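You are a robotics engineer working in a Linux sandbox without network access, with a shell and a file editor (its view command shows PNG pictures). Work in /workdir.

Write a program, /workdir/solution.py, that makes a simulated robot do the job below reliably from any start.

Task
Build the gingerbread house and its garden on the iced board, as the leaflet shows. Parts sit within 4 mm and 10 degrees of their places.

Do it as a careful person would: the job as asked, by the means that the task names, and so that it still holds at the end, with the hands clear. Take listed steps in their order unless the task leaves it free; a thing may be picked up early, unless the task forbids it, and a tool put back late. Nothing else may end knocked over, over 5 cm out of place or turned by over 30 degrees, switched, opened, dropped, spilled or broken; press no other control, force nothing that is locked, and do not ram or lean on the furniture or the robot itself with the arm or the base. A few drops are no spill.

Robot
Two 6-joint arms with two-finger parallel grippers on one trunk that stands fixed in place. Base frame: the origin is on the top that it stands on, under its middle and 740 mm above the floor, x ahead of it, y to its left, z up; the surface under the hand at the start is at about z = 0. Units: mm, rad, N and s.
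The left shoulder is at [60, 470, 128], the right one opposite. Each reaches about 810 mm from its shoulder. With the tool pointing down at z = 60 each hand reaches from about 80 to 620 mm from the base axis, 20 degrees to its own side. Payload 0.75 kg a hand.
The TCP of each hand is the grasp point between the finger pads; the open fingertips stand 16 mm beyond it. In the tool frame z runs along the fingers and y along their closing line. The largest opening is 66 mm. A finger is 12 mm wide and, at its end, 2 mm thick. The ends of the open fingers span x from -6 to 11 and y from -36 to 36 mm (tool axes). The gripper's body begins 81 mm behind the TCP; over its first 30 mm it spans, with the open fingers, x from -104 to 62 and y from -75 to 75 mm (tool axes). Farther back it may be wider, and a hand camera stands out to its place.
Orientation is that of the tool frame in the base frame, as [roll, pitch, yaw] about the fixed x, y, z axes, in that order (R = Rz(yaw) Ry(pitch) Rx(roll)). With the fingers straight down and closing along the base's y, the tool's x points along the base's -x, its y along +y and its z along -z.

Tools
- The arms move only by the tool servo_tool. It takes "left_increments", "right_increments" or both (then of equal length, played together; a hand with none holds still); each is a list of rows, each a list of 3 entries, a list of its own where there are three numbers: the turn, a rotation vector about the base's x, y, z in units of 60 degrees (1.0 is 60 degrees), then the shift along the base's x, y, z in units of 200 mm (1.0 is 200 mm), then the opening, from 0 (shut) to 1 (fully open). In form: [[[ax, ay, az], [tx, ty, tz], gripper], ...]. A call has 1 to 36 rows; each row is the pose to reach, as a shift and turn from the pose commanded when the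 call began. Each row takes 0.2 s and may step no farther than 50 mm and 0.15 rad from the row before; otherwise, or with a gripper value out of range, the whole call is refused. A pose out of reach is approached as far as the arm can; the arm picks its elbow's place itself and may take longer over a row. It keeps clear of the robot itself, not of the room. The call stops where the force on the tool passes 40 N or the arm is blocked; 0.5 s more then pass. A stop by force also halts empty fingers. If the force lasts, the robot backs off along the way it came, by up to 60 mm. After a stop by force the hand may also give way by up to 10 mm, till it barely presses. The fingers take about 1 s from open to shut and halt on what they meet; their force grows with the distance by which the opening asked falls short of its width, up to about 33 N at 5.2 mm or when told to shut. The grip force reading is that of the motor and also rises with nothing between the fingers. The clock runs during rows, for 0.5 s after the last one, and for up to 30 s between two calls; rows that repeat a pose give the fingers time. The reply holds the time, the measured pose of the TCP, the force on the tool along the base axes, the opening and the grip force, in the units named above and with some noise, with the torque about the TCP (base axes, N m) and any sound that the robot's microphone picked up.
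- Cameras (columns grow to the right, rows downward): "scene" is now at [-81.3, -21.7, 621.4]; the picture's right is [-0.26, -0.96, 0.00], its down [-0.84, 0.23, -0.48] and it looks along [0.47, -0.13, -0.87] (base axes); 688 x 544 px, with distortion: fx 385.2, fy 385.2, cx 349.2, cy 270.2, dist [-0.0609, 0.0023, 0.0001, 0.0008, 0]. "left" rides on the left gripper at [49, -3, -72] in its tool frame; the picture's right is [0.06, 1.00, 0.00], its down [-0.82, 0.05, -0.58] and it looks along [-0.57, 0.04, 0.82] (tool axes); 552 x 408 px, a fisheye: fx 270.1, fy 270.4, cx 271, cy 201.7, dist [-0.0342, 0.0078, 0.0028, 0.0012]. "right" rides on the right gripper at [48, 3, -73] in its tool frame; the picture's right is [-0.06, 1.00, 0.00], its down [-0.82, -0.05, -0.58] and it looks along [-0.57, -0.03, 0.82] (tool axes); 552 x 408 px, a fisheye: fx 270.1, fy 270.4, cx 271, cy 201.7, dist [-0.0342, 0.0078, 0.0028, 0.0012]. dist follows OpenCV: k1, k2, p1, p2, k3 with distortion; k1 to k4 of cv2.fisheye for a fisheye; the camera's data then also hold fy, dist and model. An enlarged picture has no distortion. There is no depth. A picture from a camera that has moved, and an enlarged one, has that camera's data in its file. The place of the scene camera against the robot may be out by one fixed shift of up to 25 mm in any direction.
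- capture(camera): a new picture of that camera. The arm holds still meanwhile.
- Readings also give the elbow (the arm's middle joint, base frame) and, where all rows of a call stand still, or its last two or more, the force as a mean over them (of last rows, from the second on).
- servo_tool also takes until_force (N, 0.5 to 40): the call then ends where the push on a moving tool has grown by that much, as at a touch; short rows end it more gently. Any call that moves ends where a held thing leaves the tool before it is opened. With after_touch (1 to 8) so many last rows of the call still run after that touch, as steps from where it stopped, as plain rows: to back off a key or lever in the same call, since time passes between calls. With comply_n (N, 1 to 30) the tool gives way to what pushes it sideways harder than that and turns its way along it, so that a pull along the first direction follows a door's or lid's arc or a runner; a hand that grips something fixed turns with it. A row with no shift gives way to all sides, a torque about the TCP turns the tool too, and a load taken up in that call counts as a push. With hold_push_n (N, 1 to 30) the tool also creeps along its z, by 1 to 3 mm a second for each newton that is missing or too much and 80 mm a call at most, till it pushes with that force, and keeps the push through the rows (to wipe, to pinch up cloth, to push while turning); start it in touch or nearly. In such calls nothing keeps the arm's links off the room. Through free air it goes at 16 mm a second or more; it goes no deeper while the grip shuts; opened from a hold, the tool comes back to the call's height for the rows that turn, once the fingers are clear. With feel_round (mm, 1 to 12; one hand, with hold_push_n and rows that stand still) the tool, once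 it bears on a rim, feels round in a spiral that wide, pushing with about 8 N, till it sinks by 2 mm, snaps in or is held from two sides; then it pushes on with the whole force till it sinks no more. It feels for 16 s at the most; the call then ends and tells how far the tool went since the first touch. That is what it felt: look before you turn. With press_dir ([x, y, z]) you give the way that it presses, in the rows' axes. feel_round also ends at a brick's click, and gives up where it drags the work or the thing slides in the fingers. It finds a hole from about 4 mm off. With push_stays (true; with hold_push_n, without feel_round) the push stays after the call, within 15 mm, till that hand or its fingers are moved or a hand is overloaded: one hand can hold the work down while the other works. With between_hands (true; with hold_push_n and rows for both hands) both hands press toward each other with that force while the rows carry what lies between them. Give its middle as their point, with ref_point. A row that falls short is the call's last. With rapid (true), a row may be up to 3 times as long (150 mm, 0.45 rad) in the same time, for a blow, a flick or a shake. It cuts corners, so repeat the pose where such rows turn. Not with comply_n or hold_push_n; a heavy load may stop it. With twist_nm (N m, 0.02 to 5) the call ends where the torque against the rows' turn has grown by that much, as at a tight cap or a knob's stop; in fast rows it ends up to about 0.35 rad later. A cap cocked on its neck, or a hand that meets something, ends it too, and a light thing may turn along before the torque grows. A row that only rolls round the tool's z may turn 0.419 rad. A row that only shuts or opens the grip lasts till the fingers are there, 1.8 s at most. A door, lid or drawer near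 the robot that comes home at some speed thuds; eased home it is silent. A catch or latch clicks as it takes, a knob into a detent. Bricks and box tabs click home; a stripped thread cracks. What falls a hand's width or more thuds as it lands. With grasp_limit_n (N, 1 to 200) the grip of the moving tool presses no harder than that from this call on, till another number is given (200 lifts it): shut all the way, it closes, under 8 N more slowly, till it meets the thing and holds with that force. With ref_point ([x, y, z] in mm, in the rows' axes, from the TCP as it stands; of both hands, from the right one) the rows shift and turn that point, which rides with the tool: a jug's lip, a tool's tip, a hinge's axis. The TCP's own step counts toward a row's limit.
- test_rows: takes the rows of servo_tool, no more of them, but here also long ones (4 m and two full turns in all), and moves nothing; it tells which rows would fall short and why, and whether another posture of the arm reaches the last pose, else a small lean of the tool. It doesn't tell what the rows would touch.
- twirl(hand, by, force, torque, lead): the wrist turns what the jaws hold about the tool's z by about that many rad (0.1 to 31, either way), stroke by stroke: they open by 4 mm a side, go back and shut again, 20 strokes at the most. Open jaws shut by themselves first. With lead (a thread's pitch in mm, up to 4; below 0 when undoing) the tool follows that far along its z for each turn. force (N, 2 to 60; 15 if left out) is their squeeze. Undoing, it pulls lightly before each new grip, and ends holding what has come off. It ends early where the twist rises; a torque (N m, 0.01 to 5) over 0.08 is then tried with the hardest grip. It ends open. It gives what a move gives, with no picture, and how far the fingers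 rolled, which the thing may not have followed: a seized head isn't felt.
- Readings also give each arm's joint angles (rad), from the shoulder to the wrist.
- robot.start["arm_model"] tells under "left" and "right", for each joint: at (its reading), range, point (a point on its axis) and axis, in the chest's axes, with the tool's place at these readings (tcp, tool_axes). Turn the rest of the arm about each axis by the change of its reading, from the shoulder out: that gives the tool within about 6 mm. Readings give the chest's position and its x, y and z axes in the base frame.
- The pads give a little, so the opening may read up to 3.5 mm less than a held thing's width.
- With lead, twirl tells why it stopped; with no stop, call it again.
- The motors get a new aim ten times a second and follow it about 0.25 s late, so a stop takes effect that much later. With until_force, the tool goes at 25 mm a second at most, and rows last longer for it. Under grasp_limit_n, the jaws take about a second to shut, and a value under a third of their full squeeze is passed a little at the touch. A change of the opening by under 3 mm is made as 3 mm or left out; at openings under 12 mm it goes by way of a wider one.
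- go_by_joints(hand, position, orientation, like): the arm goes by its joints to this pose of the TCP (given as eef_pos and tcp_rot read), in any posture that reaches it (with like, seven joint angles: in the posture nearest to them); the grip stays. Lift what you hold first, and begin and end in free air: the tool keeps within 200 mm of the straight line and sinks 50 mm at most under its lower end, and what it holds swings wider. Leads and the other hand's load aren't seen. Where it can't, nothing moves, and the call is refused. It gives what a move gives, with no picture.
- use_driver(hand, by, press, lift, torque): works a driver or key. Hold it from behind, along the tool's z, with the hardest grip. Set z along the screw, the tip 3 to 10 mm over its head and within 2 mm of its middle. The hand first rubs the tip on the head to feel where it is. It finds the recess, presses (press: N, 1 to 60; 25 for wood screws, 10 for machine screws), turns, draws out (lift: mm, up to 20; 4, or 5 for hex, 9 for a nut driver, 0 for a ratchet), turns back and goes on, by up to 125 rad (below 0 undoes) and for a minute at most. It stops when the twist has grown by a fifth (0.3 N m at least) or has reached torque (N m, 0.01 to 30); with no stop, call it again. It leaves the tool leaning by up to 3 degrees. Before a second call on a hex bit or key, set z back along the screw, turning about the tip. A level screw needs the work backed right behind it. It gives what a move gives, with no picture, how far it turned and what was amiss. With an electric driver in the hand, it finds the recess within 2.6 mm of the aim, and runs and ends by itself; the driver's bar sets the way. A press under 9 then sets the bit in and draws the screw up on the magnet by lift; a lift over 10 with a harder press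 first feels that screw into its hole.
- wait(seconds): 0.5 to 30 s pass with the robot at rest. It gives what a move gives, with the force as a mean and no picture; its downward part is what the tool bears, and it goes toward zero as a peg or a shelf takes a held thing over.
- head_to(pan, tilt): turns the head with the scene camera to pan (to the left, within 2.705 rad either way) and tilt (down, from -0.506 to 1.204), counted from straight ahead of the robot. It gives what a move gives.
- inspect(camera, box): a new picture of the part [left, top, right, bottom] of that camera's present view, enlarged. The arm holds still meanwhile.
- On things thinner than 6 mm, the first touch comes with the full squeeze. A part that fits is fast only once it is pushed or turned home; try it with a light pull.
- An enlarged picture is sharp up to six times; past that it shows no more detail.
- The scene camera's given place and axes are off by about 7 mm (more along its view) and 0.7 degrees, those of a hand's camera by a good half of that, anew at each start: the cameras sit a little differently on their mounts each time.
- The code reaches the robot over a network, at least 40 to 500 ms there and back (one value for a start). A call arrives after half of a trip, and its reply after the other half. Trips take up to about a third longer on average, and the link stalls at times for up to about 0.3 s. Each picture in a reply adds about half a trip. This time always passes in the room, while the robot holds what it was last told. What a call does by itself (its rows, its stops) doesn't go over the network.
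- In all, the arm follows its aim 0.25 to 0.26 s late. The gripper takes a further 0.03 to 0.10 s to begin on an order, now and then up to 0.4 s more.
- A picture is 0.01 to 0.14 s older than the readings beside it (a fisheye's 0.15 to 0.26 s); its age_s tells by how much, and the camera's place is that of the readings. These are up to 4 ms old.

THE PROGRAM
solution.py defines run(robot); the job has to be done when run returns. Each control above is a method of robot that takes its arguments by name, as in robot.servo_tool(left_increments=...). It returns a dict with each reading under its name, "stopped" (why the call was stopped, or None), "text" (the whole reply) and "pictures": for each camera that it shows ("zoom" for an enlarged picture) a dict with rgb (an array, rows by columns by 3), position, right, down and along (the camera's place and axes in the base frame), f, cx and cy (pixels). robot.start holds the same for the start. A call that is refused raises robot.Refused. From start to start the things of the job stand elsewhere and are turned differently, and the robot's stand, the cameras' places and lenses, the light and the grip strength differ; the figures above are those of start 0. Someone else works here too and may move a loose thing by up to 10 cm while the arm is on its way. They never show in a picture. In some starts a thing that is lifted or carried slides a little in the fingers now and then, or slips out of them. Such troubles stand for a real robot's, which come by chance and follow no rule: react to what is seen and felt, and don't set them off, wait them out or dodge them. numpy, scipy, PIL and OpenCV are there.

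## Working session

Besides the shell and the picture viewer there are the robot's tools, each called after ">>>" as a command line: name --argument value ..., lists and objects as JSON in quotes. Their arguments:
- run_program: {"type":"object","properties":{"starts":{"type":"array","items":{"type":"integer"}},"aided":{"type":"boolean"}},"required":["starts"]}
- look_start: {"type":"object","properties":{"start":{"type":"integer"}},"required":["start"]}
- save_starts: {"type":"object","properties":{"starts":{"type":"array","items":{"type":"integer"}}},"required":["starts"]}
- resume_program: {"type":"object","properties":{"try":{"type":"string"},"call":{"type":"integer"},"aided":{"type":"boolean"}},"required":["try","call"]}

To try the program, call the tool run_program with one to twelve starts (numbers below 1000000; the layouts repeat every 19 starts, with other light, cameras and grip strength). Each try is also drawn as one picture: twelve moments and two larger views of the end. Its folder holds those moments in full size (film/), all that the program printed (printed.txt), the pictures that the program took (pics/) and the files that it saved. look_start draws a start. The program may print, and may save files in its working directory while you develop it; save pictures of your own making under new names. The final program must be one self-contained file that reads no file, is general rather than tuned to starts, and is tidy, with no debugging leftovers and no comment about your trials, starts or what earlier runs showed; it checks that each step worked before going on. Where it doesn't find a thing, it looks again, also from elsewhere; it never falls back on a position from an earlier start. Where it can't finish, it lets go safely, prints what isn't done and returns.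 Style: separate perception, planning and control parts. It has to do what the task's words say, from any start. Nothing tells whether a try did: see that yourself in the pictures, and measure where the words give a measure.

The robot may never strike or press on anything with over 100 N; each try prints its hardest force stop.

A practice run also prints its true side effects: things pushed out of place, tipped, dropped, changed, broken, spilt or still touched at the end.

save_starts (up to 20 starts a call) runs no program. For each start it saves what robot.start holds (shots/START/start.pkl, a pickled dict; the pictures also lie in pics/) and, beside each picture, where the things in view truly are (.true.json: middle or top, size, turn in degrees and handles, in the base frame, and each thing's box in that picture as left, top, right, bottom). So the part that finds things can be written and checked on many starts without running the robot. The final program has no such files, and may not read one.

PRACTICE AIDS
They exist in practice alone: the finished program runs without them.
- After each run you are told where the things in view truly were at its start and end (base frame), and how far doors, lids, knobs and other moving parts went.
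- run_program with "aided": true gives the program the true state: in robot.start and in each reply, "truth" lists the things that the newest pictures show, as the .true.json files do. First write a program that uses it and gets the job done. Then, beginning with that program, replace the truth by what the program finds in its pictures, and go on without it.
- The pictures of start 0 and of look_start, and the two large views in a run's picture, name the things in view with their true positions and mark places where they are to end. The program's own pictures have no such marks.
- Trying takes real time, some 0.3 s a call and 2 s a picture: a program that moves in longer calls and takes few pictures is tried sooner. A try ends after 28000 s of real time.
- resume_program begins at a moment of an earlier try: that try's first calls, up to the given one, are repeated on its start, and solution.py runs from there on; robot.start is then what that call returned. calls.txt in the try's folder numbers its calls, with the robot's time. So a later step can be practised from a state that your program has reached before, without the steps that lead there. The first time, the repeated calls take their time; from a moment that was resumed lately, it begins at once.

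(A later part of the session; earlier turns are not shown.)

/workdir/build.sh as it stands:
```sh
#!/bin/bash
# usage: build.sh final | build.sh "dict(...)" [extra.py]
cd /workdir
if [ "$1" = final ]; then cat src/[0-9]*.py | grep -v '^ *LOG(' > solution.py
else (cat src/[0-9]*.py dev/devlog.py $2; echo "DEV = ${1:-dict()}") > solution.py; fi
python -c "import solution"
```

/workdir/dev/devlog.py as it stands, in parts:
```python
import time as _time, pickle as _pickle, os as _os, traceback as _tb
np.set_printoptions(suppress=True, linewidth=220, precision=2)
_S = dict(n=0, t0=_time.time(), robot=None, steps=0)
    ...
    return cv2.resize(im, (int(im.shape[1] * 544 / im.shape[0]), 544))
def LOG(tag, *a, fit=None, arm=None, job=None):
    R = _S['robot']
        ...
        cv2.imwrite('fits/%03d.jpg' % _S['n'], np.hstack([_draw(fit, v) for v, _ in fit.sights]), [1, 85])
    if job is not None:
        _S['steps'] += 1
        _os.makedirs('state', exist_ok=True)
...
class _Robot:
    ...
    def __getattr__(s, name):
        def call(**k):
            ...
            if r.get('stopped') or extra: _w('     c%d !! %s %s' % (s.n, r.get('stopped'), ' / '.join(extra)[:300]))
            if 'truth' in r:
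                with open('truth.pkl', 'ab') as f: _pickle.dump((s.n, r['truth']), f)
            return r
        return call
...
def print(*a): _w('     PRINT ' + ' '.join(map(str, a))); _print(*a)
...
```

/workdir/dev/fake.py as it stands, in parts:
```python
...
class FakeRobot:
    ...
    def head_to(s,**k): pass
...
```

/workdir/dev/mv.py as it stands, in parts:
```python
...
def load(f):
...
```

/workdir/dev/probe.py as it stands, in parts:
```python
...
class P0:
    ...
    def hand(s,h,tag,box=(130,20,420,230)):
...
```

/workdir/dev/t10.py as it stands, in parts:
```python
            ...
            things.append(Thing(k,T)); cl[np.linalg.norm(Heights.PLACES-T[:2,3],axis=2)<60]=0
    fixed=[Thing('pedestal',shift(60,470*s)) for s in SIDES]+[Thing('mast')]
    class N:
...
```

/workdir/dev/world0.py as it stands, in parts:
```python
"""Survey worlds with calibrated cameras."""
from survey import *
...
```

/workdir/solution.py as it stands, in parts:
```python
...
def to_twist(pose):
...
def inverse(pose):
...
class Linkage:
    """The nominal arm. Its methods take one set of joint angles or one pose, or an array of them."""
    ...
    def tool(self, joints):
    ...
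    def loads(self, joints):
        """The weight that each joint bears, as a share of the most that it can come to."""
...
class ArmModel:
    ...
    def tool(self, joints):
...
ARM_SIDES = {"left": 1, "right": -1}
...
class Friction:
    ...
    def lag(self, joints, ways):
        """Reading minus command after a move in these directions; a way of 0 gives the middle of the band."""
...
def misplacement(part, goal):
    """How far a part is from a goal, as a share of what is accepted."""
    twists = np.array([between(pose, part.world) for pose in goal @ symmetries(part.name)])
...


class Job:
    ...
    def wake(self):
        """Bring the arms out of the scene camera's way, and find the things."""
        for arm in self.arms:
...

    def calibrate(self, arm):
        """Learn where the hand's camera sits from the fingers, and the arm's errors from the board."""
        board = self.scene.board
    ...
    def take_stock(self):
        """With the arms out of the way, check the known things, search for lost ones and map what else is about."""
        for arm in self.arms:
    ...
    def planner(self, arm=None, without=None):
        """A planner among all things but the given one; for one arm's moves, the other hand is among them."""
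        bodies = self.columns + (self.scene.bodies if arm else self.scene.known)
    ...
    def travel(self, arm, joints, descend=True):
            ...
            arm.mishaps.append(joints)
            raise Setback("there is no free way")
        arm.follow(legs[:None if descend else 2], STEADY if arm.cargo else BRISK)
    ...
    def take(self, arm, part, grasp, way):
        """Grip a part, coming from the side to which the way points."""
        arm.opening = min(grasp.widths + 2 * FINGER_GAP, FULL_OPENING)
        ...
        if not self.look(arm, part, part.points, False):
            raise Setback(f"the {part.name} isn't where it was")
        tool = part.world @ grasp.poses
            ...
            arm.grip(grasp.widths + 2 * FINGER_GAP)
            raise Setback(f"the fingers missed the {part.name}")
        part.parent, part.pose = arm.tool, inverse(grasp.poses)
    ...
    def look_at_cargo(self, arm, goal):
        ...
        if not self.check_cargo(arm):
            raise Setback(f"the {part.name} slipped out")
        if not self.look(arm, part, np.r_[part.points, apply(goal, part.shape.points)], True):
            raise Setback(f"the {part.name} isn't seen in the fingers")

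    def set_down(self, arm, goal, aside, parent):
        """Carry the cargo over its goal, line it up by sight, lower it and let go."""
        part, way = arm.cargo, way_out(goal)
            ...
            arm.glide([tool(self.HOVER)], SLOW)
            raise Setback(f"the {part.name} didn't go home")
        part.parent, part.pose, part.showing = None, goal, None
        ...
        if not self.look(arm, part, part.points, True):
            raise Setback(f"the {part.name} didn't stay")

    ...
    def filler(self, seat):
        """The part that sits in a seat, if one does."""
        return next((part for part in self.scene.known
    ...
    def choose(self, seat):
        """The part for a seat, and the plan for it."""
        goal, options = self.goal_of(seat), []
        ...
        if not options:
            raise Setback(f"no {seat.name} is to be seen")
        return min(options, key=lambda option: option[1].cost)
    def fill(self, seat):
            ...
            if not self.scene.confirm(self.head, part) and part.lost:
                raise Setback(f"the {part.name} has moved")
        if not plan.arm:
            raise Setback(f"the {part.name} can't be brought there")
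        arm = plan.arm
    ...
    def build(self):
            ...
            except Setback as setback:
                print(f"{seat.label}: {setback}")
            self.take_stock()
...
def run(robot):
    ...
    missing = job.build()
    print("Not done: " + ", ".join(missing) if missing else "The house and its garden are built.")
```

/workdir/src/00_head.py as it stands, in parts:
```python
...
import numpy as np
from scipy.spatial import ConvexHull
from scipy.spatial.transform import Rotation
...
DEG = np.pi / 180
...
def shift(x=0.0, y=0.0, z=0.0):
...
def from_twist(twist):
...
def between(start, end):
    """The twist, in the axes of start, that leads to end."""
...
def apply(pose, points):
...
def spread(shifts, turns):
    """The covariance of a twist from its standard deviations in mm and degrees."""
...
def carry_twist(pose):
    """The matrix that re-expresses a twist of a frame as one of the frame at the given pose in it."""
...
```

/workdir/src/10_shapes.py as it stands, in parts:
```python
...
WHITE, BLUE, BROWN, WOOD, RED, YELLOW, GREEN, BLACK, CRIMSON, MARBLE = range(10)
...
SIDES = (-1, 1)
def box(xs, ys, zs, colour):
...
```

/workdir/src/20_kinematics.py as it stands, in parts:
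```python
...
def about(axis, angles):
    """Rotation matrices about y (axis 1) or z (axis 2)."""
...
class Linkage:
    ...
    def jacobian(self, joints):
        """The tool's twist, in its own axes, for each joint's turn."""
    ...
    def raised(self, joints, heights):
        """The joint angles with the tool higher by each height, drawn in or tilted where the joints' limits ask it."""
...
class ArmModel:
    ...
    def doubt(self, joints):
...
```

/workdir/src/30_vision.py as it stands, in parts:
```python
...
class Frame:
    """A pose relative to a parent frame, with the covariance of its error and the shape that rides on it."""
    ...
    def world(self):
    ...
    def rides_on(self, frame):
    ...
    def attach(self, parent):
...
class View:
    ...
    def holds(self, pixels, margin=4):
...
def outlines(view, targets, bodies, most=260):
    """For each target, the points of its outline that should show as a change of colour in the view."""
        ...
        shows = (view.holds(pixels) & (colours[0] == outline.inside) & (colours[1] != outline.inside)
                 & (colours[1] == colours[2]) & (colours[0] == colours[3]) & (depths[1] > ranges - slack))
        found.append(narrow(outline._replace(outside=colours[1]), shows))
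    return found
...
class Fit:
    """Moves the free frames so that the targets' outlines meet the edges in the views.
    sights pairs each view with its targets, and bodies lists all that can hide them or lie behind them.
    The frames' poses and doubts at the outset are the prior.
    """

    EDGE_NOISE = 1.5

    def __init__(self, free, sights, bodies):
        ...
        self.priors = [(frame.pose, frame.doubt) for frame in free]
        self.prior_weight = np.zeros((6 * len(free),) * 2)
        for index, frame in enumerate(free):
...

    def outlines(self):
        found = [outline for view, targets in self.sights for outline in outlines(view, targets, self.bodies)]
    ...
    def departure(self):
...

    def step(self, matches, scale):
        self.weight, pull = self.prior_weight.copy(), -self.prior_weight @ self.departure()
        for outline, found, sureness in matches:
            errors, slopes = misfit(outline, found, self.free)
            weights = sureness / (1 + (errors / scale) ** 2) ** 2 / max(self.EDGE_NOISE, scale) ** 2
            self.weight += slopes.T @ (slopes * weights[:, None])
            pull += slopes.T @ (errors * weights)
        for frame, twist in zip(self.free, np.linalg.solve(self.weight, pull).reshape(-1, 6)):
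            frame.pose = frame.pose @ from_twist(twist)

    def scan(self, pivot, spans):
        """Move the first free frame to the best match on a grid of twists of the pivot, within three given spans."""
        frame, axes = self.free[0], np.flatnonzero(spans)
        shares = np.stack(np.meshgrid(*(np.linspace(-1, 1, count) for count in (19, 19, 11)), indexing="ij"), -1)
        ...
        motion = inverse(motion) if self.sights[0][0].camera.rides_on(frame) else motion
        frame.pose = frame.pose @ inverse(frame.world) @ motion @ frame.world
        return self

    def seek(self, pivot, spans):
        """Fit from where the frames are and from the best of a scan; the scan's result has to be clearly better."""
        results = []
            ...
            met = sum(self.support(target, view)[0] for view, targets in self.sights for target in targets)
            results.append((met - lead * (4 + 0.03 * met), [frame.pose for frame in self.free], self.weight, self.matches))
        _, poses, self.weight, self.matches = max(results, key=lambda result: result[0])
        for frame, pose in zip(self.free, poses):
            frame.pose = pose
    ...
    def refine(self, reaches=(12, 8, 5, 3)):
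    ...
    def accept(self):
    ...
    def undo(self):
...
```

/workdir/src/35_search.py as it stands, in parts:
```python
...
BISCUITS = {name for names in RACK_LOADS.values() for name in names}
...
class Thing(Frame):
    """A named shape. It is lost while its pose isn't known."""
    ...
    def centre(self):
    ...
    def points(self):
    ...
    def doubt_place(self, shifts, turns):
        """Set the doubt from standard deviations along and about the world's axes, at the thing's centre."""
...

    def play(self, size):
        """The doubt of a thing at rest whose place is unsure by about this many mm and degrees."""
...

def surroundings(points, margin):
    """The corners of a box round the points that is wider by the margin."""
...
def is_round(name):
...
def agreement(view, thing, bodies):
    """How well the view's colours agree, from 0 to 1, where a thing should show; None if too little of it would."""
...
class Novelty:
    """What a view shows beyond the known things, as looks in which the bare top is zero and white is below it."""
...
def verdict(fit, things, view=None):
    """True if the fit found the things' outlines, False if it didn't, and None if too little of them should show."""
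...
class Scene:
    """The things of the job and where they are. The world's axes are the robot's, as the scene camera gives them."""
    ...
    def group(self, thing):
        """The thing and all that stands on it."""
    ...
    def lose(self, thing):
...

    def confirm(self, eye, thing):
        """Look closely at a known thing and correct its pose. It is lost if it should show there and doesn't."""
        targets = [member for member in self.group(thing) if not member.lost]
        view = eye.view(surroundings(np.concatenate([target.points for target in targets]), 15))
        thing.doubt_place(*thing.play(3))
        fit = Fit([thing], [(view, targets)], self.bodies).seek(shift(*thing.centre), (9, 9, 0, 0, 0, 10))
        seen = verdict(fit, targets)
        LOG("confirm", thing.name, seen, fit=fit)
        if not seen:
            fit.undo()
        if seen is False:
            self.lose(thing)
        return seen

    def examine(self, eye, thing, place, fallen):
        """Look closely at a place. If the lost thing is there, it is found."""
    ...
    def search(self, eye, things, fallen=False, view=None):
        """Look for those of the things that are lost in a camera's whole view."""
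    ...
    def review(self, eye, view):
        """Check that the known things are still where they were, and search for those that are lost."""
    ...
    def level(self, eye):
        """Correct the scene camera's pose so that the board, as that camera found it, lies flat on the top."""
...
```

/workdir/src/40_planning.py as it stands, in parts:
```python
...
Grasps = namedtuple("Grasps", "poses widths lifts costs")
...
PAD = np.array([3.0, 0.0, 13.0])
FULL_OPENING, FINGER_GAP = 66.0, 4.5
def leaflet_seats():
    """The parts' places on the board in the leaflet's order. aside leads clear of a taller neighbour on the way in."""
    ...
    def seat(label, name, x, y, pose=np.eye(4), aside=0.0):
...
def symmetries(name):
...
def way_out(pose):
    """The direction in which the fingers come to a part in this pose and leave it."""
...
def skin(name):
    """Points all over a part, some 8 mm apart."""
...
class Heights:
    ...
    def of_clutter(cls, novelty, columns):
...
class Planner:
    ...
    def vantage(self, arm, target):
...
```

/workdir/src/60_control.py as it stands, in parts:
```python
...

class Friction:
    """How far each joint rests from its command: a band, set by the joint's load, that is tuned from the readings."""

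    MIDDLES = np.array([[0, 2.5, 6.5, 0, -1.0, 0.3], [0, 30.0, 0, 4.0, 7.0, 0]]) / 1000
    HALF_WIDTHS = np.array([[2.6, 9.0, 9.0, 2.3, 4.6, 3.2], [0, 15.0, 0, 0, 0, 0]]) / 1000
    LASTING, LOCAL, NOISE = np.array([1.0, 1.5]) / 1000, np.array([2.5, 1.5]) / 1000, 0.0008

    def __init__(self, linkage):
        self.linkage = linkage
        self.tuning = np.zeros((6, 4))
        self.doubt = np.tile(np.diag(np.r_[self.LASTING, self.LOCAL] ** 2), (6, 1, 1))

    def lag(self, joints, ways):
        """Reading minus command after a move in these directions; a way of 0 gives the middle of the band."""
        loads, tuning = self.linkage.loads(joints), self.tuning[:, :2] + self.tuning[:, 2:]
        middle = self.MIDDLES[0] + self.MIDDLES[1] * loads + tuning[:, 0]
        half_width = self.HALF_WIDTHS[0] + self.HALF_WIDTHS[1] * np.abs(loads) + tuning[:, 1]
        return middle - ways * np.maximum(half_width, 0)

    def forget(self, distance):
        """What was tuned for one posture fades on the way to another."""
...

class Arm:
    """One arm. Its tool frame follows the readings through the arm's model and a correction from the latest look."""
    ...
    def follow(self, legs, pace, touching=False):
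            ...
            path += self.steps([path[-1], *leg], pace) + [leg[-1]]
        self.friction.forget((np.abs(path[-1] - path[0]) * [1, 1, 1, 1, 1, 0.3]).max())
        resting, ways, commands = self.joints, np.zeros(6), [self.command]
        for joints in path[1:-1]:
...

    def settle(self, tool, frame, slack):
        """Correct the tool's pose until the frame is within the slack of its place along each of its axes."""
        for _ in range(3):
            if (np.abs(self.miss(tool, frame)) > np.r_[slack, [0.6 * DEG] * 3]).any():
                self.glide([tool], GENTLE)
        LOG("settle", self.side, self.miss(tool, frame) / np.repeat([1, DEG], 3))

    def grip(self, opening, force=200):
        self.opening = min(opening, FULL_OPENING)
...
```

```bash
cd /workdir && cat > dev/mv5.py <<'E'
import sys; sys.path[:0]=['/workdir','/workdir/dev']
from solution import *
from mv import load
import pickle
np.set_printoptions(suppress=True, linewidth=220, precision=2,sign=' ')
sets={}
for f in ('013_start4','013_start0','013_start7','012_start4'):
    try: M=load(f'/workdir/runs/{f}/moves.pkl')
    except Exception as e: print(f,e); continue
    for side in ARM_SIDES:
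        S=[(m[7],m[6],m[5],m[7]-m[2]) for m in M if m[1]==side and not m[-1]]
        if len(S)>25: sets[f,side]=S
D,H=pickle.load(open('/workdir/dev/armdata.pkl','rb'))
for f in ('007_start14','007_start4'):
    for side in ARM_SIDES:
        sets[f,side]=[(d['hist'][-1][0],d['hist'][-1][1],np.sign(d['hist'][-1][0]-d['hist'][-2][0]),d['hist'][-1][0]-d['hist'][-2][0]) for d in H if d['f']==f and d['h']==side and len(d['hist'])>2]
for (f,side),S in sets.items():
    lk=Linkage((60,470*ARM_SIDES[side],128)); q,c,w,d=map(np.array,zip(*S)); L=lk.loads(q); lag=(q-c)*1000; R=np.zeros_like(lag); out=[]
    for j in range(6):
        m=(np.abs(d[:,j])>.015)&(w[:,j]!=0)
        A=np.c_[np.ones(len(q)),L[:,j],-w[:,j],-w[:,j]*np.abs(L[:,j])]; reg=np.diag([1e-3,.05 if j in(1,3,4) else 1e3,1e-3,.05 if j==1 else 1e3])
        x=np.linalg.solve(A[m].T@A[m]+reg,A[m].T@lag[m,j]); R[:,j]=lag[:,j]-A@x; out.append(x.round(1).tolist())
    ok=((np.abs(d)>.015)|(np.arange(6)==0)|(np.arange(6)==3)|(np.arange(6)==5)).all(1)
    X=np.array([np.r_[(lk.tool(a+r/1000)-lk.tool(a))[:3,3],1000*to_twist(lk.tool(a+r/1000)@inverse(lk.tool(a)))[3:]] for a,r in zip(q[ok],R[ok])])
    print(f,side,ok.sum(),'joint sd',R[ok].std(0),'cart sd',1.48*np.median(np.abs(X),0)); print('     ',out)
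E
python dev/mv5.py
```

```text
012_start4 [Errno 2] No such file or directory: '/workdir/runs/012_start4/moves.pkl'
013_start4 left 40 joint sd [ 1.67  3.11  5.62  2.86  3.34  4.14] cart sd [ 0.32  0.63  0.68  2.38  2.12  2.37]
      [[-0.3, 0.0, 2.7, 0.0], [2.9, 30.3, 8.6, 15.9], [6.2, 0.0, 7.7, -0.0], [0.4, 11.1, 3.4, 0.0], [1.2, 5.9, 3.6, -0.0], [-0.5, 0.0, 3.4, -0.0]]
013_start0 left 21 joint sd [ 1.92  3.34  7.09  2.98  4.55  4.5 ] cart sd [ 0.85  0.58  1.51  3.76  3.45  3.02]
      [[1.2, 0.0, 1.3, 0.0], [-3.8, 36.6, 18.1, -1.5], [4.7, -0.0, 6.6, -0.0], [0.8, 9.6, 2.9, 0.0], [1.3, 1.4, 2.5, 0.0], [0.4, 0.0, 3.9, -0.0]]
013_start0 right 39 joint sd [ 2.56  3.92  6.34  2.52  4.09  4.21] cart sd [ 0.92  1.    0.64  2.82  2.23  4.36]
      [[-0.0, 0.0, 4.4, 0.0], [4.9, 26.9, 8.1, 16.9], [6.0, 0.0, 7.2, -0.0], [-0.9, 10.3, 1.0, 0.0], [0.3, 4.4, 3.2, -0.0], [-1.4, 0.0, 4.2, -0.0]]
013_start7 left 36 joint sd [ 2.31  3.09  5.58  2.9   4.1   4.04] cart sd [ 0.81  0.84  1.04  2.29  2.15  2.47]
      [[0.1, 0.0, 2.7, 0.0], [3.7, 27.7, 9.9, 16.1], [9.7, 0.0, 8.4, 0.0], [0.2, 11.7, 2.0, 0.0], [-2.1, 4.7, 3.3, -0.0], [-0.1, 0.0, 5.0, -0.0]]
007_start14 left 46 joint sd [ 2.29  3.13  5.21  2.53  3.73  3.05] cart sd [ 0.79  0.65  0.66  2.3   2.06  2.73]
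      [[-0.2, 0.0, 2.3, 0.0], [2.9, 28.0, 9.3, 16.4], [9.9, 0.0, 8.9, -0.0], [1.0, 6.1, 1.9, 0.0], [-2.7, 9.6, 5.0, -0.0], [-0.6, -0.0, 3.6, -0.0]]
007_start14 right 76 joint sd [ 2.49  1.89  2.77  3.19  2.87  4.4 ] cart sd [ 0.7   0.51  0.42  2.15  3.28  2.45]
      [[-0.2, 0.0, 2.1, 0.0], [3.7, 27.7, 10.9, 11.0], [6.9, 0.0, 8.2, -0.0], [0.4, -5.0, 3.2, -0.0], [-0.1, 3.9, 4.5, -0.0], [-0.4, 0.0, 2.8, -0.0]]
007_start4 left 49 joint sd [ 2.37  2.67  3.88  2.78  3.53  3.16] cart sd [ 0.74  0.54  0.53  2.53  2.37  2.14]
      [[-0.2, 0.0, 2.8, 0.0], [2.3, 30.4, 8.1, 15.9], [7.3, 0.0, 7.8, -0.0], [0.7, 5.3, 2.4, 0.0], [-2.0, 11.5, 3.4, 0.0], [0.2, -0.0, 2.7, 0.0]]
007_start4 right 55 joint sd [ 2.97  2.1   3.14  3.21  3.75  3.6 ] cart sd [ 0.51  0.68  0.68  2.85  2.84  2.25]
      [[-0.0, 0.0, 3.1, 0.0], [2.0, 31.1, 8.3, 15.0], [6.3, 0.0, 8.2, -0.0], [-0.1, 9.1, 1.7, -0.0], [0.2, 3.8, 4.0, -0.0], [0.1, -0.0, 3.7, -0.0]]
```

```bash
cd /workdir && python - <<'E'
import sys; sys.path.insert(0,'dev')
from mv import load
T=load('runs/013_start0/truth.pkl')
print(len(T),[n for n,_ in T][:30])
for n,t in T:
    if n in (214,222,240):
        print(n)
        for x in t:
            if 'ginger' in x['name'] and ('front' in x['name'] or 'wall' in x['name'] or 'door' in x['name']) or 'board' in x['name']: print('  ',x)
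print([x['name'] for x in T[8][1]])
E
```

```text
241 [1, 2, 3, 4, 5, 6, 7, 8, 9, 10, 11, 12, 13, 14, 15, 16, 17, 18, 19, 20, 21, 22, 23, 24, 25, 26, 27, 28, 29, 30]
214
   {'name': 'iced cake board', 'centre': [342.0, -131.0, 11.0], 'size': [264.0, 230.0, 22.0], 'yaw': 87.0, 'tilt': 0, 'foot_top_z': [0.0, 22.0]}
   {'name': 'gingerbread wall', 'centre': [287.0, -171.0, 44.0], 'size': [77.0, 7.0, 60.0], 'yaw': -2.0, 'tilt': 0, 'foot_top_z': [14.0, 74.0]}
   {'name': 'gingerbread wall', 'centre': [322.0, -130.0, 41.0], 'size': [77.0, 7.0, 60.0], 'yaw': 87.0, 'tilt': 32, 'foot_top_z': [13.0, 68.0]}
222
   {'name': 'iced cake board', 'centre': [342.0, -131.0, 11.0], 'size': [264.0, 230.0, 22.0], 'yaw': 87.0, 'tilt': 0, 'foot_top_z': [0.0, 22.0]}
   {'name': 'gingerbread wall', 'centre': [287.0, -171.0, 44.0], 'size': [77.0, 7.0, 60.0], 'yaw': -2.0, 'tilt': 0, 'foot_top_z': [14.0, 74.0]}
   {'name': 'gingerbread wall', 'centre': [318.0, -130.0, 40.0], 'size': [77.0, 7.0, 60.0], 'yaw': 87.0, 'tilt': 39, 'foot_top_z': [14.0, 65.0]}
240
   {'name': 'iced cake board', 'centre': [342.0, -131.0, 11.0], 'size': [264.0, 230.0, 22.0], 'yaw': 87.0, 'tilt': 0, 'foot_top_z': [0.0, 22.0]}
   {'name': 'gingerbread wall', 'centre': [286.0, -171.0, 44.0], 'size': [77.0, 7.0, 60.0], 'yaw': -3.0, 'tilt': 0, 'foot_top_z': [14.0, 74.0]}
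   {'name': 'gingerbread wall', 'centre': [316.0, -130.0, 39.0], 'size': [77.0, 7.0, 60.0], 'yaw': 87.0, 'tilt': 44, 'foot_top_z': [15.0, 63.0]}
['iced cake board', 'window gable', 'door gable', 'gingerbread wall', 'gingerbread wall', 'gingerbread roof', 'gingerbread roof', 'gingerbread chimney', 'gingerbread tree', 'gingerbread tree', 'gingerbread man', 'sugar snowman', 'gingerbread fence', 'gingerbread fence', 'red gumdrop', 'red gumdrop']
```

```bash
cd /workdir && cat > dev/mv6.py <<'E'
exec(open('/workdir/dev/mv5.py').read().split('for (f,side),S in sets.items():')[0])
MID=np.array([[0, 3.0, 7.2, 0.3, -0.5, 0], [0, 29.0, 0, 9.0, 6.0, 0]]) / 1000
HW=np.array([[2.7, 8.8, 7.9, 2.3, 3.7, 3.6], [0, 16.0, 0, 0, 0, 0]]) / 1000
def ev(dm,dh,dl,lms=0):
    X=[]
    for (f,side),S in sets.items():
        lk=Linkage((60,470*ARM_SIDES[side],128)); x=np.zeros(18); P=np.diag(np.repeat([dm,dh,dl],6)**2)/1e6; qp=S[0][0]
        for q,c,w,d in S:
            keep=np.r_[np.ones(12),[np.exp(-(np.abs(q-qp)*[1,1,1,1,1,.3]).max()/.5)]*6]; qp=q
            x*=keep; P=P*np.outer(keep,keep)+np.diag((1-keep**2)*dl**2/1e6)
            L=lk.loads(q); H=np.c_[np.eye(6),-np.diag(w),np.eye(6)]
            e=q-c-(MID[0]+MID[1]*L-w*(HW[0]+HW[1]*abs(L))+H@x); m=(np.abs(d)>.008)&(w!=0); J=lk.jacobian(q)
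            if m[[1,2,4]].all() and np.abs(d[:5]).max()<.3:
                T=lk.tool(q); tw=J@(e*m); X.append(T[:3,:3]@(tw[:3]+np.cross(tw[3:],[0,0,60])))
            if m.any():
                B=np.linalg.inv(J)[m]; Hm=H[m]
                if lms: x[:6]+=lms*np.clip(e,-.01,.01)*m; continue
                K=P@Hm.T@np.linalg.inv(Hm@P@Hm.T+B@spread(.6,.14)@B.T+1e-6*np.eye(m.sum())); x+=K@e[m]; P-=K@Hm@P
    X=np.array(X); print(dm,dh,dl,lms,len(X),'sd',X.std(0),'robust',1.48*np.median(abs(X),0),'mean',X.mean(0))
ev(0,0,0); ev(0,0,0,.1); ev(0,0,0,.2); ev(1.2,.8,0); ev(1.2,.8,1.2); ev(2,1.5,2); ev(1.5,0,0)
E
python dev/mv6.py
```

```text
012_start4 [Errno 2] No such file or directory: '/workdir/runs/012_start4/moves.pkl'
0 0 0 0 169 sd [ 0.59  0.66  0.84] robust [ 0.5   0.53  0.59] mean [ 0.11  0.04 -0.02]
0 0 0 0.1 169 sd [ 0.58  0.66  0.85] robust [ 0.46  0.56  0.62] mean [ 0.05  0.03  0.02]
0 0 0 0.2 169 sd [ 0.57  0.67  0.89] robust [ 0.51  0.58  0.73] mean [ 0.05  0.04  0.02]
1.2 0.8 0 0 169 sd [ 0.61  0.68  0.87] robust [ 0.49  0.59  0.51] mean [ 0.02  0.07 -0.08]
1.2 0.8 1.2 0 169 sd [ 0.55  0.67  0.84] robust [ 0.42  0.51  0.54] mean [ 0.01  0.06 -0.03]
2 1.5 2 0 169 sd [ 0.58  0.68  0.87] robust [ 0.46  0.52  0.63] mean [-0.01  0.06 -0.01]
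1.5 0 0 0 169 sd [ 0.57  0.67  0.87] robust [ 0.5   0.57  0.58] mean [ 0.    0.07 -0.05]
```

```bash
cd /workdir && python - <<'E'
import re
def sub(f,a,b,n=1):
    s=open(f).read(); assert s.count(a)>=1,(f,a); assert n==0 or s.count(a)==n,(f,a,s.count(a)); open(f,'w').write(s.replace(a,b))
def cut(f,a,b,new):
    s=open(f).read(); i=s.index(a); j=s.index(b,i) if b else len(s); open(f,'w').write(s[:i]+new+s[j:])
# ---- control
f='src/60_control.py'
cut(f,'class Friction:','class Arm:','''class Friction:
    """How far each joint rests from its command: a band that is set by the joint's load and tuned from the readings."""

    MIDDLES = np.array([[0, 3.0, 7.2, 0.3, -0.5, 0], [0, 29.0, 0, 9.0, 6.0, 0]]) / 1000
    HALF_WIDTHS = np.array([[2.7, 8.8, 7.9, 2.3, 3.7, 3.6], [0, 16.0, 0, 0, 0, 0]]) / 1000

    def __init__(self, linkage):
        self.linkage, self.tuning = linkage, np.zeros(6)

    def lag(self, joints, ways):
        """Reading minus command after a move in these directions; a way of 0 gives the middle of the band."""
        loads = self.linkage.loads(joints)
        middle = self.MIDDLES[0] + self.MIDDLES[1] * loads + self.tuning
        return middle - ways * (self.HALF_WIDTHS[0] + self.HALF_WIDTHS[1] * np.abs(loads))

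    def learn(self, ways, errors):
        self.tuning += 0.12 * np.abs(ways) * np.clip(errors, -0.01, 0.01)


''')
sub(f,'''        self.friction.forget((np.abs(path[-1] - path[0]) * [1, 1, 1, 1, 1, 0.3]).max())
''','')
cut(f,'    def settle(self','    def grip(self','''    def settle(self, tool, frame, slack):
        """Correct the tool's pose until the frame is within the slack of its place along each of its axes."""
        for _ in range(2):
            if (np.abs(self.miss(tool, frame)[:3]) > slack).any():
                self.glide([tool], GENTLE)
        LOG("settle", self.side, self.miss(tool, frame) / np.repeat([1, DEG], 3))

''')
# ---- vision
f='src/30_vision.py'
sub(f,'''                 & (colours[1] == colours[2]) & (colours[0] == colours[3]) & (depths[1] > ranges - slack))''',
'''                 & (colours[1] == colours[2]) & (colours[0] == colours[3]) & (depths[1] > ranges - slack)
                 & (colours[1] != BLACK))''')
sub(f,'''    The frames' poses and doubts at the outset are the prior.
    """

    EDGE_NOISE = 1.5
''','''    The frames' poses and doubts at the outset are the prior. Each outline may seem a little swollen or shrunk.
    """

    EDGE_NOISE, SWELLING = 1.5, 0.8
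''')
cut(f,'''        self.prior_weight = np.zeros(''','    def outlines(self)','''        self.weight, self.matches = None, []

''')
cut(f,'    def step(self, matches','    def scan(self','''    def step(self, matches, scale):
        self.weight = np.linalg.inv(block_diag(*(frame.doubt for frame in self.free)))
        pull = -self.weight @ self.departure()
        for outline, found, sureness in matches:
            errors, slopes = misfit(outline, found, self.free)
            weights = sureness / (1 + (errors / scale) ** 2) ** 2 / max(self.EDGE_NOISE, scale) ** 2
            weighted = (slopes - weights @ slopes / (weights.sum() + self.SWELLING ** -2)) * weights[:, None]
            self.weight += weighted.T @ slopes
            pull += weighted.T @ errors
        for frame, twist in zip(self.free, np.linalg.solve(self.weight, pull).reshape(-1, 6)):
            frame.pose = frame.pose @ from_twist(twist)

''')
sub(f,'''        frame.pose = frame.pose @ inverse(frame.world) @ motion @ frame.world
        return self
''','''        frame.pose = frame.pose @ inverse(frame.world) @ motion @ frame.world
        carry = carry_twist(inverse(pivot) @ frame.world)
        frame.doubt = frame.doubt + carry @ spread(spans[:3], spans[3:]) @ carry.T / 4
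        return self
''')
sub(f,'''            results.append((met - lead * (4 + 0.03 * met), [frame.pose for frame in self.free], self.weight, self.matches))
        _, poses, self.weight, self.matches = max(results, key=lambda result: result[0])
''','''            poses = [frame.pose for frame in self.free]
            results.append((met - lead * (4 + 0.03 * met), poses, self.weight, self.matches))
        LOG("    seek", [round(result[0]) for result in results])
        _, poses, self.weight, self.matches = max(results, key=lambda result: result[0])
''')
sub('src/00_head.py','from scipy.spatial import ConvexHull','from scipy.linalg import block_diag\nfrom scipy.spatial import ConvexHull')
# ---- search
f='src/35_search.py'
cut(f,'    def play(self','def surroundings','''    def doubt_rest(self, size):
        """Set the doubt of a thing at rest whose place is unsure by about this many mm and degrees."""
        upright = self.world[2, 2] > 0.98
        if upright and self.name in BISCUITS:
            self.doubt = spread((size, size, 0.3), (size, 0.3, size))
        elif upright and self.parent is None:
            self.doubt_place((size, size, 0.2), (0.1, 0.1, size))
        else:
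            self.doubt_place((size, size, size / 2), size)


''')
cut(f,'    def confirm(self','    def examine(self','''    def confirm(self, eye, thing):
        """Look closely at a known thing and correct its pose. It is lost if it should show there and doesn't."""
        targets = [member for member in self.group(thing) if not member.lost]
        view = eye.view(surroundings(np.concatenate([target.points for target in targets]), 15))
        thing.doubt_rest(0.7 if thing.parent is self.board else 2.5)
        fit = Fit([thing], [(view, targets)], self.bodies).seek(shift(*thing.centre), (9, 9, 0, 0, 0, 10))
        seen = verdict(fit, targets)
        LOG("confirm", thing.name, seen, fit.departure() / np.repeat([1, DEG], 3), fit=fit)
        if not seen:
            fit.undo()
        if seen is False and (thing.parent is not self.board or (agreement(view, thing, self.bodies) or 1) < 0.7):
            self.lose(thing)

''')
E
cat > src/70_job.py <<'E'


# ======================================================================================================================
# The job
# ======================================================================================================================

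def misplacement(part, goal):
    """How far a part is from a goal, as a share of what is accepted."""
    twists = np.array([between(pose, part.world) for pose in goal @ symmetries(part.name)])
    distance = np.linalg.norm(part.centre - apply(goal, part.shape.centre))
    angle = np.linalg.norm(twists[:, 3:5] if is_round(part.name) else twists[:, 3:], axis=1).min()
    return max(distance / 3.2, angle / (8 * DEG))


class Job:
    TRIES, HOVER = 7, 13.0

    def __init__(self, robot):
        self.robot, self.scene, self.seats = robot, Scene(), leaflet_seats()
        self.arms = [Arm(robot, side) for side in ARM_SIDES]
        self.columns = [Thing("mast")] + [Thing("pedestal", shift(*arm.linkage.shoulder[:2])) for arm in self.arms]
        self.head, self.clutter = None, np.zeros(Heights.SIZE, np.float32)

    # Getting ready

    def wake(self):
        """Bring the arms out of the scene camera's way, and find the things."""
        for arm in self.arms:
            rise = np.linspace(0, max(245 - arm.tool.pose[2, 3], 0), 3)
            arm.follow([arm.linkage.raised(arm.joints, rise), [arm.home]], BRISK)
        self.robot.head_to(pan=0, tilt=1.05)
        self.head = Eye(self.robot, "scene")
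        for arm in self.arms:
            arm.eye = Eye(self.robot, arm.side, arm.hand)
            self.scene.grippers += [arm.hand, *arm.fingers]
        self.scene.search(self.head, [self.scene.board])
        self.scene.level(self.head)
        self.take_stock()

    def calibrate(self, arm):
        """Learn where the hand's camera sits from the fingers, and the arm's errors from the board."""
        board = self.scene.board
        for visit in range(12):
            if len(arm.model.sightings) < 6:
                self.travel(arm, self.planner(arm).vantage(arm, board.centre))
                if visit == 0:
                    self.align_eye(arm)
                arm.tool.doubt = spread(15, 4)
                fit = Fit([arm.tool], [(arm.eye.view(board.points), [board])], self.scene.bodies)
                spans = np.array([0, 0, 0, 9, 9, 6]) / (1 + len(arm.model.sightings) / 2)
                if verdict(fit.scan(arm.eye.frame.world, spans).refine((20, 12, 8, 5, 3)), [board]):
                    fit.accept()
                    misfit = arm.model.learn(arm.joints, arm.tool.pose, arm.tool.doubt)
                    LOG("learn", arm.side, misfit)
                LOG("calibrate", arm.side, fit.departure() / np.repeat([1, DEG], 3), fit=fit)
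                arm.correct(np.eye(4))
        self.travel(arm, arm.home)

    def align_eye(self, arm):
        arm.eye.frame.doubt = spread(3.5, 0.8)
        for opening in (20, 42, FULL_OPENING):
            arm.grip(opening)
            ends = box((-15, 15), np.multiply(SIDES, opening / 2 + 18), (-22, 22), BLACK)[0]
            fit = Fit([arm.eye.frame], [(arm.eye.view(apply(arm.tool.pose, ends)), arm.fingers)], arm.fingers)
            if verdict(fit.seek(arm.eye.frame.world, (9, 9, 8, 0, 0, 0)), arm.fingers):
                fit.accept()
            else:
                fit.undo()
            LOG("align", arm.side, fit.departure() / np.repeat([1, DEG], 3), fit=fit)

    # Looking and moving

    def take_stock(self):
        """With the arms out of the way, check the known things, search for lost ones and map what else is about."""
        for arm in sorted(self.arms, key=self.check_cargo):
            if np.abs(arm.joints - arm.home).max() > 0.05:
                self.travel(arm, arm.home)
        view = self.head.view()
        self.scene.review(self.head, view)
        self.clutter = Heights.of_clutter(Novelty(view, self.scene.bodies), self.columns)

    def check_cargo(self, arm):
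        if arm.cargo and arm.width < arm.grasp.widths - 5.5:
            self.scene.lose(arm.cargo)
            arm.cargo = None
        return arm.cargo is not None

    def planner(self, arm=None, without=None):
        """A planner among all things but the given one; for one arm's moves, the other hand is among them."""
        bodies = self.columns + (self.scene.bodies if arm else self.scene.known)
        bodies = [body for body in bodies if body is not without and not (arm and body.rides_on(arm.tool))]
        return Planner(Heights(self.clutter, bodies), self.arms)

    def travel(self, arm, joints, descend=True):
        cargo = apply(arm.cargo.pose, skin(arm.cargo.name)) if arm.cargo else np.zeros((0, 3))
        legs = self.planner(arm).route(arm, arm.joints, joints, max(arm.width, arm.opening), cargo)
        if legs is None and joints is arm.home:
            legs = [arm.linkage.raised(arm.joints, np.arange(0.0, 181, 20)), [joints]]
        if legs is None:
            arm.mishaps.append(joints)
            raise Setback("there is no free way")
        arm.follow(legs[:None if descend else 2], STEADY if arm.cargo else BRISK)

    def sight(self, arm, focus, eyes):
        """Pictures of some points, with the tool's pose and doubt as the arm's model gives them."""
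        arm.correct(np.eye(4))
        arm.tool.doubt = arm.model.doubt(arm.joints) + spread(0.6, 0.15)
        return [eye.view(surroundings(focus, 18)) for eye in eyes]

    def sight_board(self, arm, focus):
        """Pictures of some points by the board, from which the poses of the board and the tool are corrected."""
        board, views = self.scene.board, self.sight(arm, focus, (arm.eye, self.head))
        board.doubt_rest(1)
        fit = Fit([board, arm.tool], [(view, [board]) for view in views], self.scene.bodies).refine()
        LOG("  board", fit.departure()[:6] / np.repeat([1, DEG], 3), arm=arm, fit=fit)
        if verdict(fit, [board]) is False:
            fit.undo()
            raise Setback("the board isn't where it was")
        fit.accept()
        return views

    def locate(self, arm, part, views):
        """Correct the poses of a part and of the tool from pictures. Gives the verdict on the part."""
        if part.parent in [other.tool for other in self.arms]:
            pivot, spans = part.parent.pose @ shift(*PAD), (9, 0, 9, 0, 12, 0)
            carry = carry_twist(shift(*-PAD) @ part.pose)
            part.doubt = carry @ spread((1, 0.4, 1), (1, 1, 1) if part.name in BISCUITS else 2) @ carry.T
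        else:
            pivot, spans = shift(*part.centre), (10, 10, 0, 0, 0, 8)
            part.doubt_rest(2)
        sights = [(view, [part] + arm.fingers * (view.mount is None)) for view in views]
        fit = Fit([part, arm.tool], sights, self.scene.bodies).seek(pivot, spans)
        verdicts = [verdict(fit, [part], view) for view in views]
        seen = any(verdicts) or (False if False in verdicts else None)
        LOG("locate", part.name, seen, fit.departure()[:6] / np.repeat([1, DEG], 3), arm=arm, fit=fit, part=part)
        fit.accept() if seen else fit.undo()
        arm.trust_look()
        return seen

    # Handling a part

    def take(self, arm, part, grasp, way):
        """Grip a part, coming from the side to which the way points."""
        arm.opening = opening = min(grasp.widths + 2 * FINGER_GAP, FULL_OPENING)
        self.travel(arm, arm.joints_for(shift(*way) @ part.world @ grasp.poses))
        if self.locate(arm, part, self.sight(arm, part.points, [arm.eye])) is False:
            arm.mishaps.append(arm.joints)
            raise Setback(f"the {part.name} isn't where it was")
        tool = part.world @ grasp.poses
        arm.glide([shift(*way) @ tool, tool], SLOW)
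        arm.settle(tool, shift(*PAD), (1.8, 1.3, 1.8))
        if np.linalg.norm(arm.miss(tool, shift(*PAD))[:3]) < 3.5:
            arm.grip(0, 6 if is_round(part.name) else 200)
        LOG("gripped", part.name, arm.width, grasp.widths, arm.miss(tool, shift(*PAD)) / np.repeat([1, DEG], 3))
        if not -4.5 < arm.width - grasp.widths < 2.5:
            arm.mishaps.append(arm.joints)
            arm.grip(opening)
            arm.glide([shift(*way) @ arm.tool.pose], SLOW)
            raise Setback(f"the fingers missed the {part.name}")
        slide = arm.miss(tool, shift(*PAD)) * (1, 0, 1, 0, 1, 0)
        part.parent, part.pose = arm.tool, inverse(grasp.poses @ shift(*PAD) @ from_twist(slide) @ shift(*-PAD))
        arm.cargo, arm.grasp = part, grasp

    def release(self, arm, way):
        arm.cargo = None
        arm.grip(arm.grasp.widths + 2 * FINGER_GAP)
        arm.glide([shift(*way) @ arm.tool.pose], SLOW)

    def look_at_cargo(self, arm, goal, sight):
        part = arm.cargo
        if not self.check_cargo(arm):
            raise Setback(f"the {part.name} slipped out")
        if self.locate(arm, part, sight(arm, np.r_[part.points, apply(goal, part.shape.points)])) is False:
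            raise Setback(f"the {part.name} isn't seen in the fingers")

    def sight_both(self, arm, focus):
        return self.sight(arm, focus, (arm.eye, self.head))

    def set_down(self, arm, goal, aside, parent):
        """Carry the cargo over its goal, line it up by sight, lower it and let go."""
        part, way, sight = arm.cargo, way_out(goal), self.sight_board if parent else self.sight_both
        place = Frame(goal)
        place.attach(parent)

        def tool(height, offset=0):
            return shift(*height * way + offset) @ place.world @ inverse(part.pose)

        for descend in (False, True):
            self.travel(arm, arm.joints_for(tool(self.HOVER, aside)), descend)
            self.look_at_cargo(arm, place.world, sight)
        arm.settle(tool(self.HOVER), part.pose, (1.2, 1.0, 3))
        for height in (4.5, 0.6):
            arm.glide([tool(height)], GENTLE, touching=True)
            miss = arm.miss(tool(height), part.pose)
            LOG("lowered", part.name, miss / np.repeat([1, DEG], 3))
            if miss[2] > 2.7:
                arm.glide([tool(self.HOVER)], SLOW)
                raise Setback(f"the {part.name} didn't go home")
        part.parent, part.pose, part.showing = parent, place.pose, None
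        self.release(arm, arm.grasp.lifts * way)
        if self.locate(arm, part, sight(arm, part.points)) is False:
            raise Setback(f"the {part.name} didn't stay")
        LOG("placed", part.name, between(place.world, part.world) / np.repeat([1, DEG], 3))

    def hand_over(self, plan):
        giver, part = plan.arm, plan.arm.cargo
        self.travel(giver, giver.joints_for(plan.goal @ inverse(part.pose)))
        self.look_at_cargo(giver, plan.goal, self.sight_both)
        self.take(plan.taker, part, plan.taking, -60 * (part.world @ plan.taking.poses)[:3, 2])
        self.release(giver, -60 * giver.tool.pose[:3, 2])

    # The leaflet's steps

    def goal_of(self, seat):
        return self.scene.board.world @ seat.pose

    def filler(self, seat):
        """The part that sits in a seat, if one does."""
        return next((part for part in self.scene.known
                     if part.name == seat.name and misplacement(part, self.goal_of(seat)) < 1), None)

    def next_seat(self):
        """The first empty seat, or the first for the part that is in a hand."""
        names = [arm.cargo.name for arm in self.arms if arm.cargo]
        return next((seat for seat in self.seats if seat.name in (names or [seat.name]) and not self.filler(seat)), None)

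    def choose(self, seat):
        """The part for a seat, and the plan for it."""
        goal, options = self.goal_of(seat), []
        for arm in self.arms:
            if arm.cargo:
                held = Grasps(*(np.array([value]) for value in (inverse(arm.cargo.pose), *arm.grasp[1:])))
                return arm.cargo, self.planner(without=arm.cargo).plan(seat.name, {arm: held}, goal)
        seated = [self.filler(other) for other in self.seats]
        parts = [part for part in self.scene.known if part.name == seat.name and part not in seated]
        in_the_way = [part for part in parts if np.linalg.norm(part.centre - apply(goal, part.shape.centre)) < 18]
        for part in in_the_way or parts:
            planner = self.planner(without=part)
            options.append((part, planner.plan(seat.name, planner.holds(part), goal)))
        if not options:
            raise Setback(f"no {seat.name} is to be seen")
        return min(options, key=lambda option: option[1].cost)

    def fill(self, seat):
        part, plan = self.choose(seat)
        if not plan.arm:
            raise Setback(f"the {part.name} can't be brought there")
        arm = plan.arm
        LOG("plan", seat.label, arm.side, plan.kind, plan.cost, to_twist(plan.grasp.poses), plan.grasp.lifts)
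        if not arm.cargo:
            self.scene.confirm(self.head, part)
            if part.lost:
                raise Setback(f"the {part.name} has moved")
            way = way_out(part.world)
            self.take(arm, part, plan.grasp, plan.grasp.lifts * way)
            arm.glide([shift(*20 * way) @ arm.tool.pose], SLOW)
        if plan.kind == "hand":
            self.hand_over(plan)
        elif plan.kind == "top":
            self.set_down(arm, plan.goal, 0, None)
        else:
            board = self.scene.board
            self.set_down(arm, plan.goal, board.pose[:3, :3] @ seat.aside, board)

    def build(self):
        tries = dict.fromkeys((seat.label for seat in self.seats), 0)
        while (seat := self.next_seat()) and tries[seat.label] < self.TRIES:
            tries[seat.label] += 1
            LOG("step", seat.label, job=self)
            try:
                self.fill(seat)
            except Setback as setback:
                print(f"{seat.label}: {setback}")
            self.take_stock()
        return [seat.label for seat in self.seats if not self.filler(seat)]


def run(robot):
    job = Job(robot)
    job.wake()
    for arm in job.arms:
        job.calibrate(arm)
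    job.take_stock()
    missing = job.build()
    print("Not done: " + ", ".join(missing) if missing else "The house and its garden are built.")
E
grep -n "\.play(" src/*.py; grep -v "calibrate\|learn\|align\|examine" runs/013_start7/log.txt | cut -c1-210 | tail -n 22
```

```text
  File "solution.py", line 1943, in run
    else: DEV.get('run', _run)(R)
          ~~~~~~~~~~~~~~~~~~~~^^^
  File "solution.py", line 1871, in run
    missing = job.build()
  File "solution.py", line 1861, in build
    self.take_stock()
    ~~~~~~~~~~~~~~~^^
  File "solution.py", line 1684, in take_stock
    self.travel(arm, arm.home)
    ~~~~~~~~~~~^^^^^^^^^^^^^^^
  File "solution.py", line 1709, in travel
    arm.follow(legs[:None if descend else 2], STEADY if arm.cargo else BRISK)
    ~~~~~~~~~~^^^^^^^^^^^^^^^^^^^^^^^^^^^^^^^^^^^^^^^^^^^^^^^^^^^^^^^^^^^^^^^
  File "solution.py", line 1577, in follow
    self.send(commands[first:first + 36])
    ~~~~~~~~~^^^^^^^^^^^^^^^^^^^^^^^^^^^^
  File "solution.py", line 1549, in send
    raise Setback(f"the {self.side} arm was stopped: {reply['stopped'] or 'out of reach'}")
<run_path>.Setback: the left arm was stopped: stopped in row 12 (left hand): the force on the tool passed its limit at 40 N (the readings are from after the stop) (hand on the other arm); the commanded pose is 

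     PRINT real 383 s, robot calls 348 s, cpu 35 s
```

```bash
cd /workdir && python - <<'E'
s=open('dev/devlog.py').read()
s=s.replace("def LOG(tag, *a, fit=None, arm=None, job=None):","""def _true(part):
    T = _S['robot'].truth; job = _S.get('job')
    b = [t for t in T if 'board' in t['name']]; c = [t for t in T if t['name'].endswith(part.name) or part.name + ' ' in t['name']]
    if b and job: _S['off'] = np.r_[np.array(b[0]['centre'])[:2] - job.scene.board.centre[:2], 0]
    if not c or 'off' not in _S: return ''
    t = min(c, key=lambda t: np.linalg.norm(np.array(t['centre']) - part.centre - _S['off']))
    e = (part.centre + _S['off'] - t['centre']) @ part.world[:3, :3]
    return ' ERR %s tilt %.0f/%s' % (e.round(1), np.degrees(np.arccos(min(part.world[2, 2], 1))), t['tilt'])
def LOG(tag, *a, fit=None, arm=None, job=None, part=None):""")
s=s.replace("""    if job is not None:
""","""    if part is not None and R.truth: line += _true(part)
    if job is not None:
        _S['job'] = job
""")
s=s.replace("""            if 'truth' in r:
""","""            if 'truth' in r:
                s.truth = r['truth']
""")
s=s.replace("np.set_printoptions(suppress=True, linewidth=220, precision=2)","np.set_printoptions(suppress=True, linewidth=220, precision=1)")
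open('dev/devlog.py','w').write(s)
E
./build.sh "dict(steps=30)" && echo ok
```

```text
ok
```

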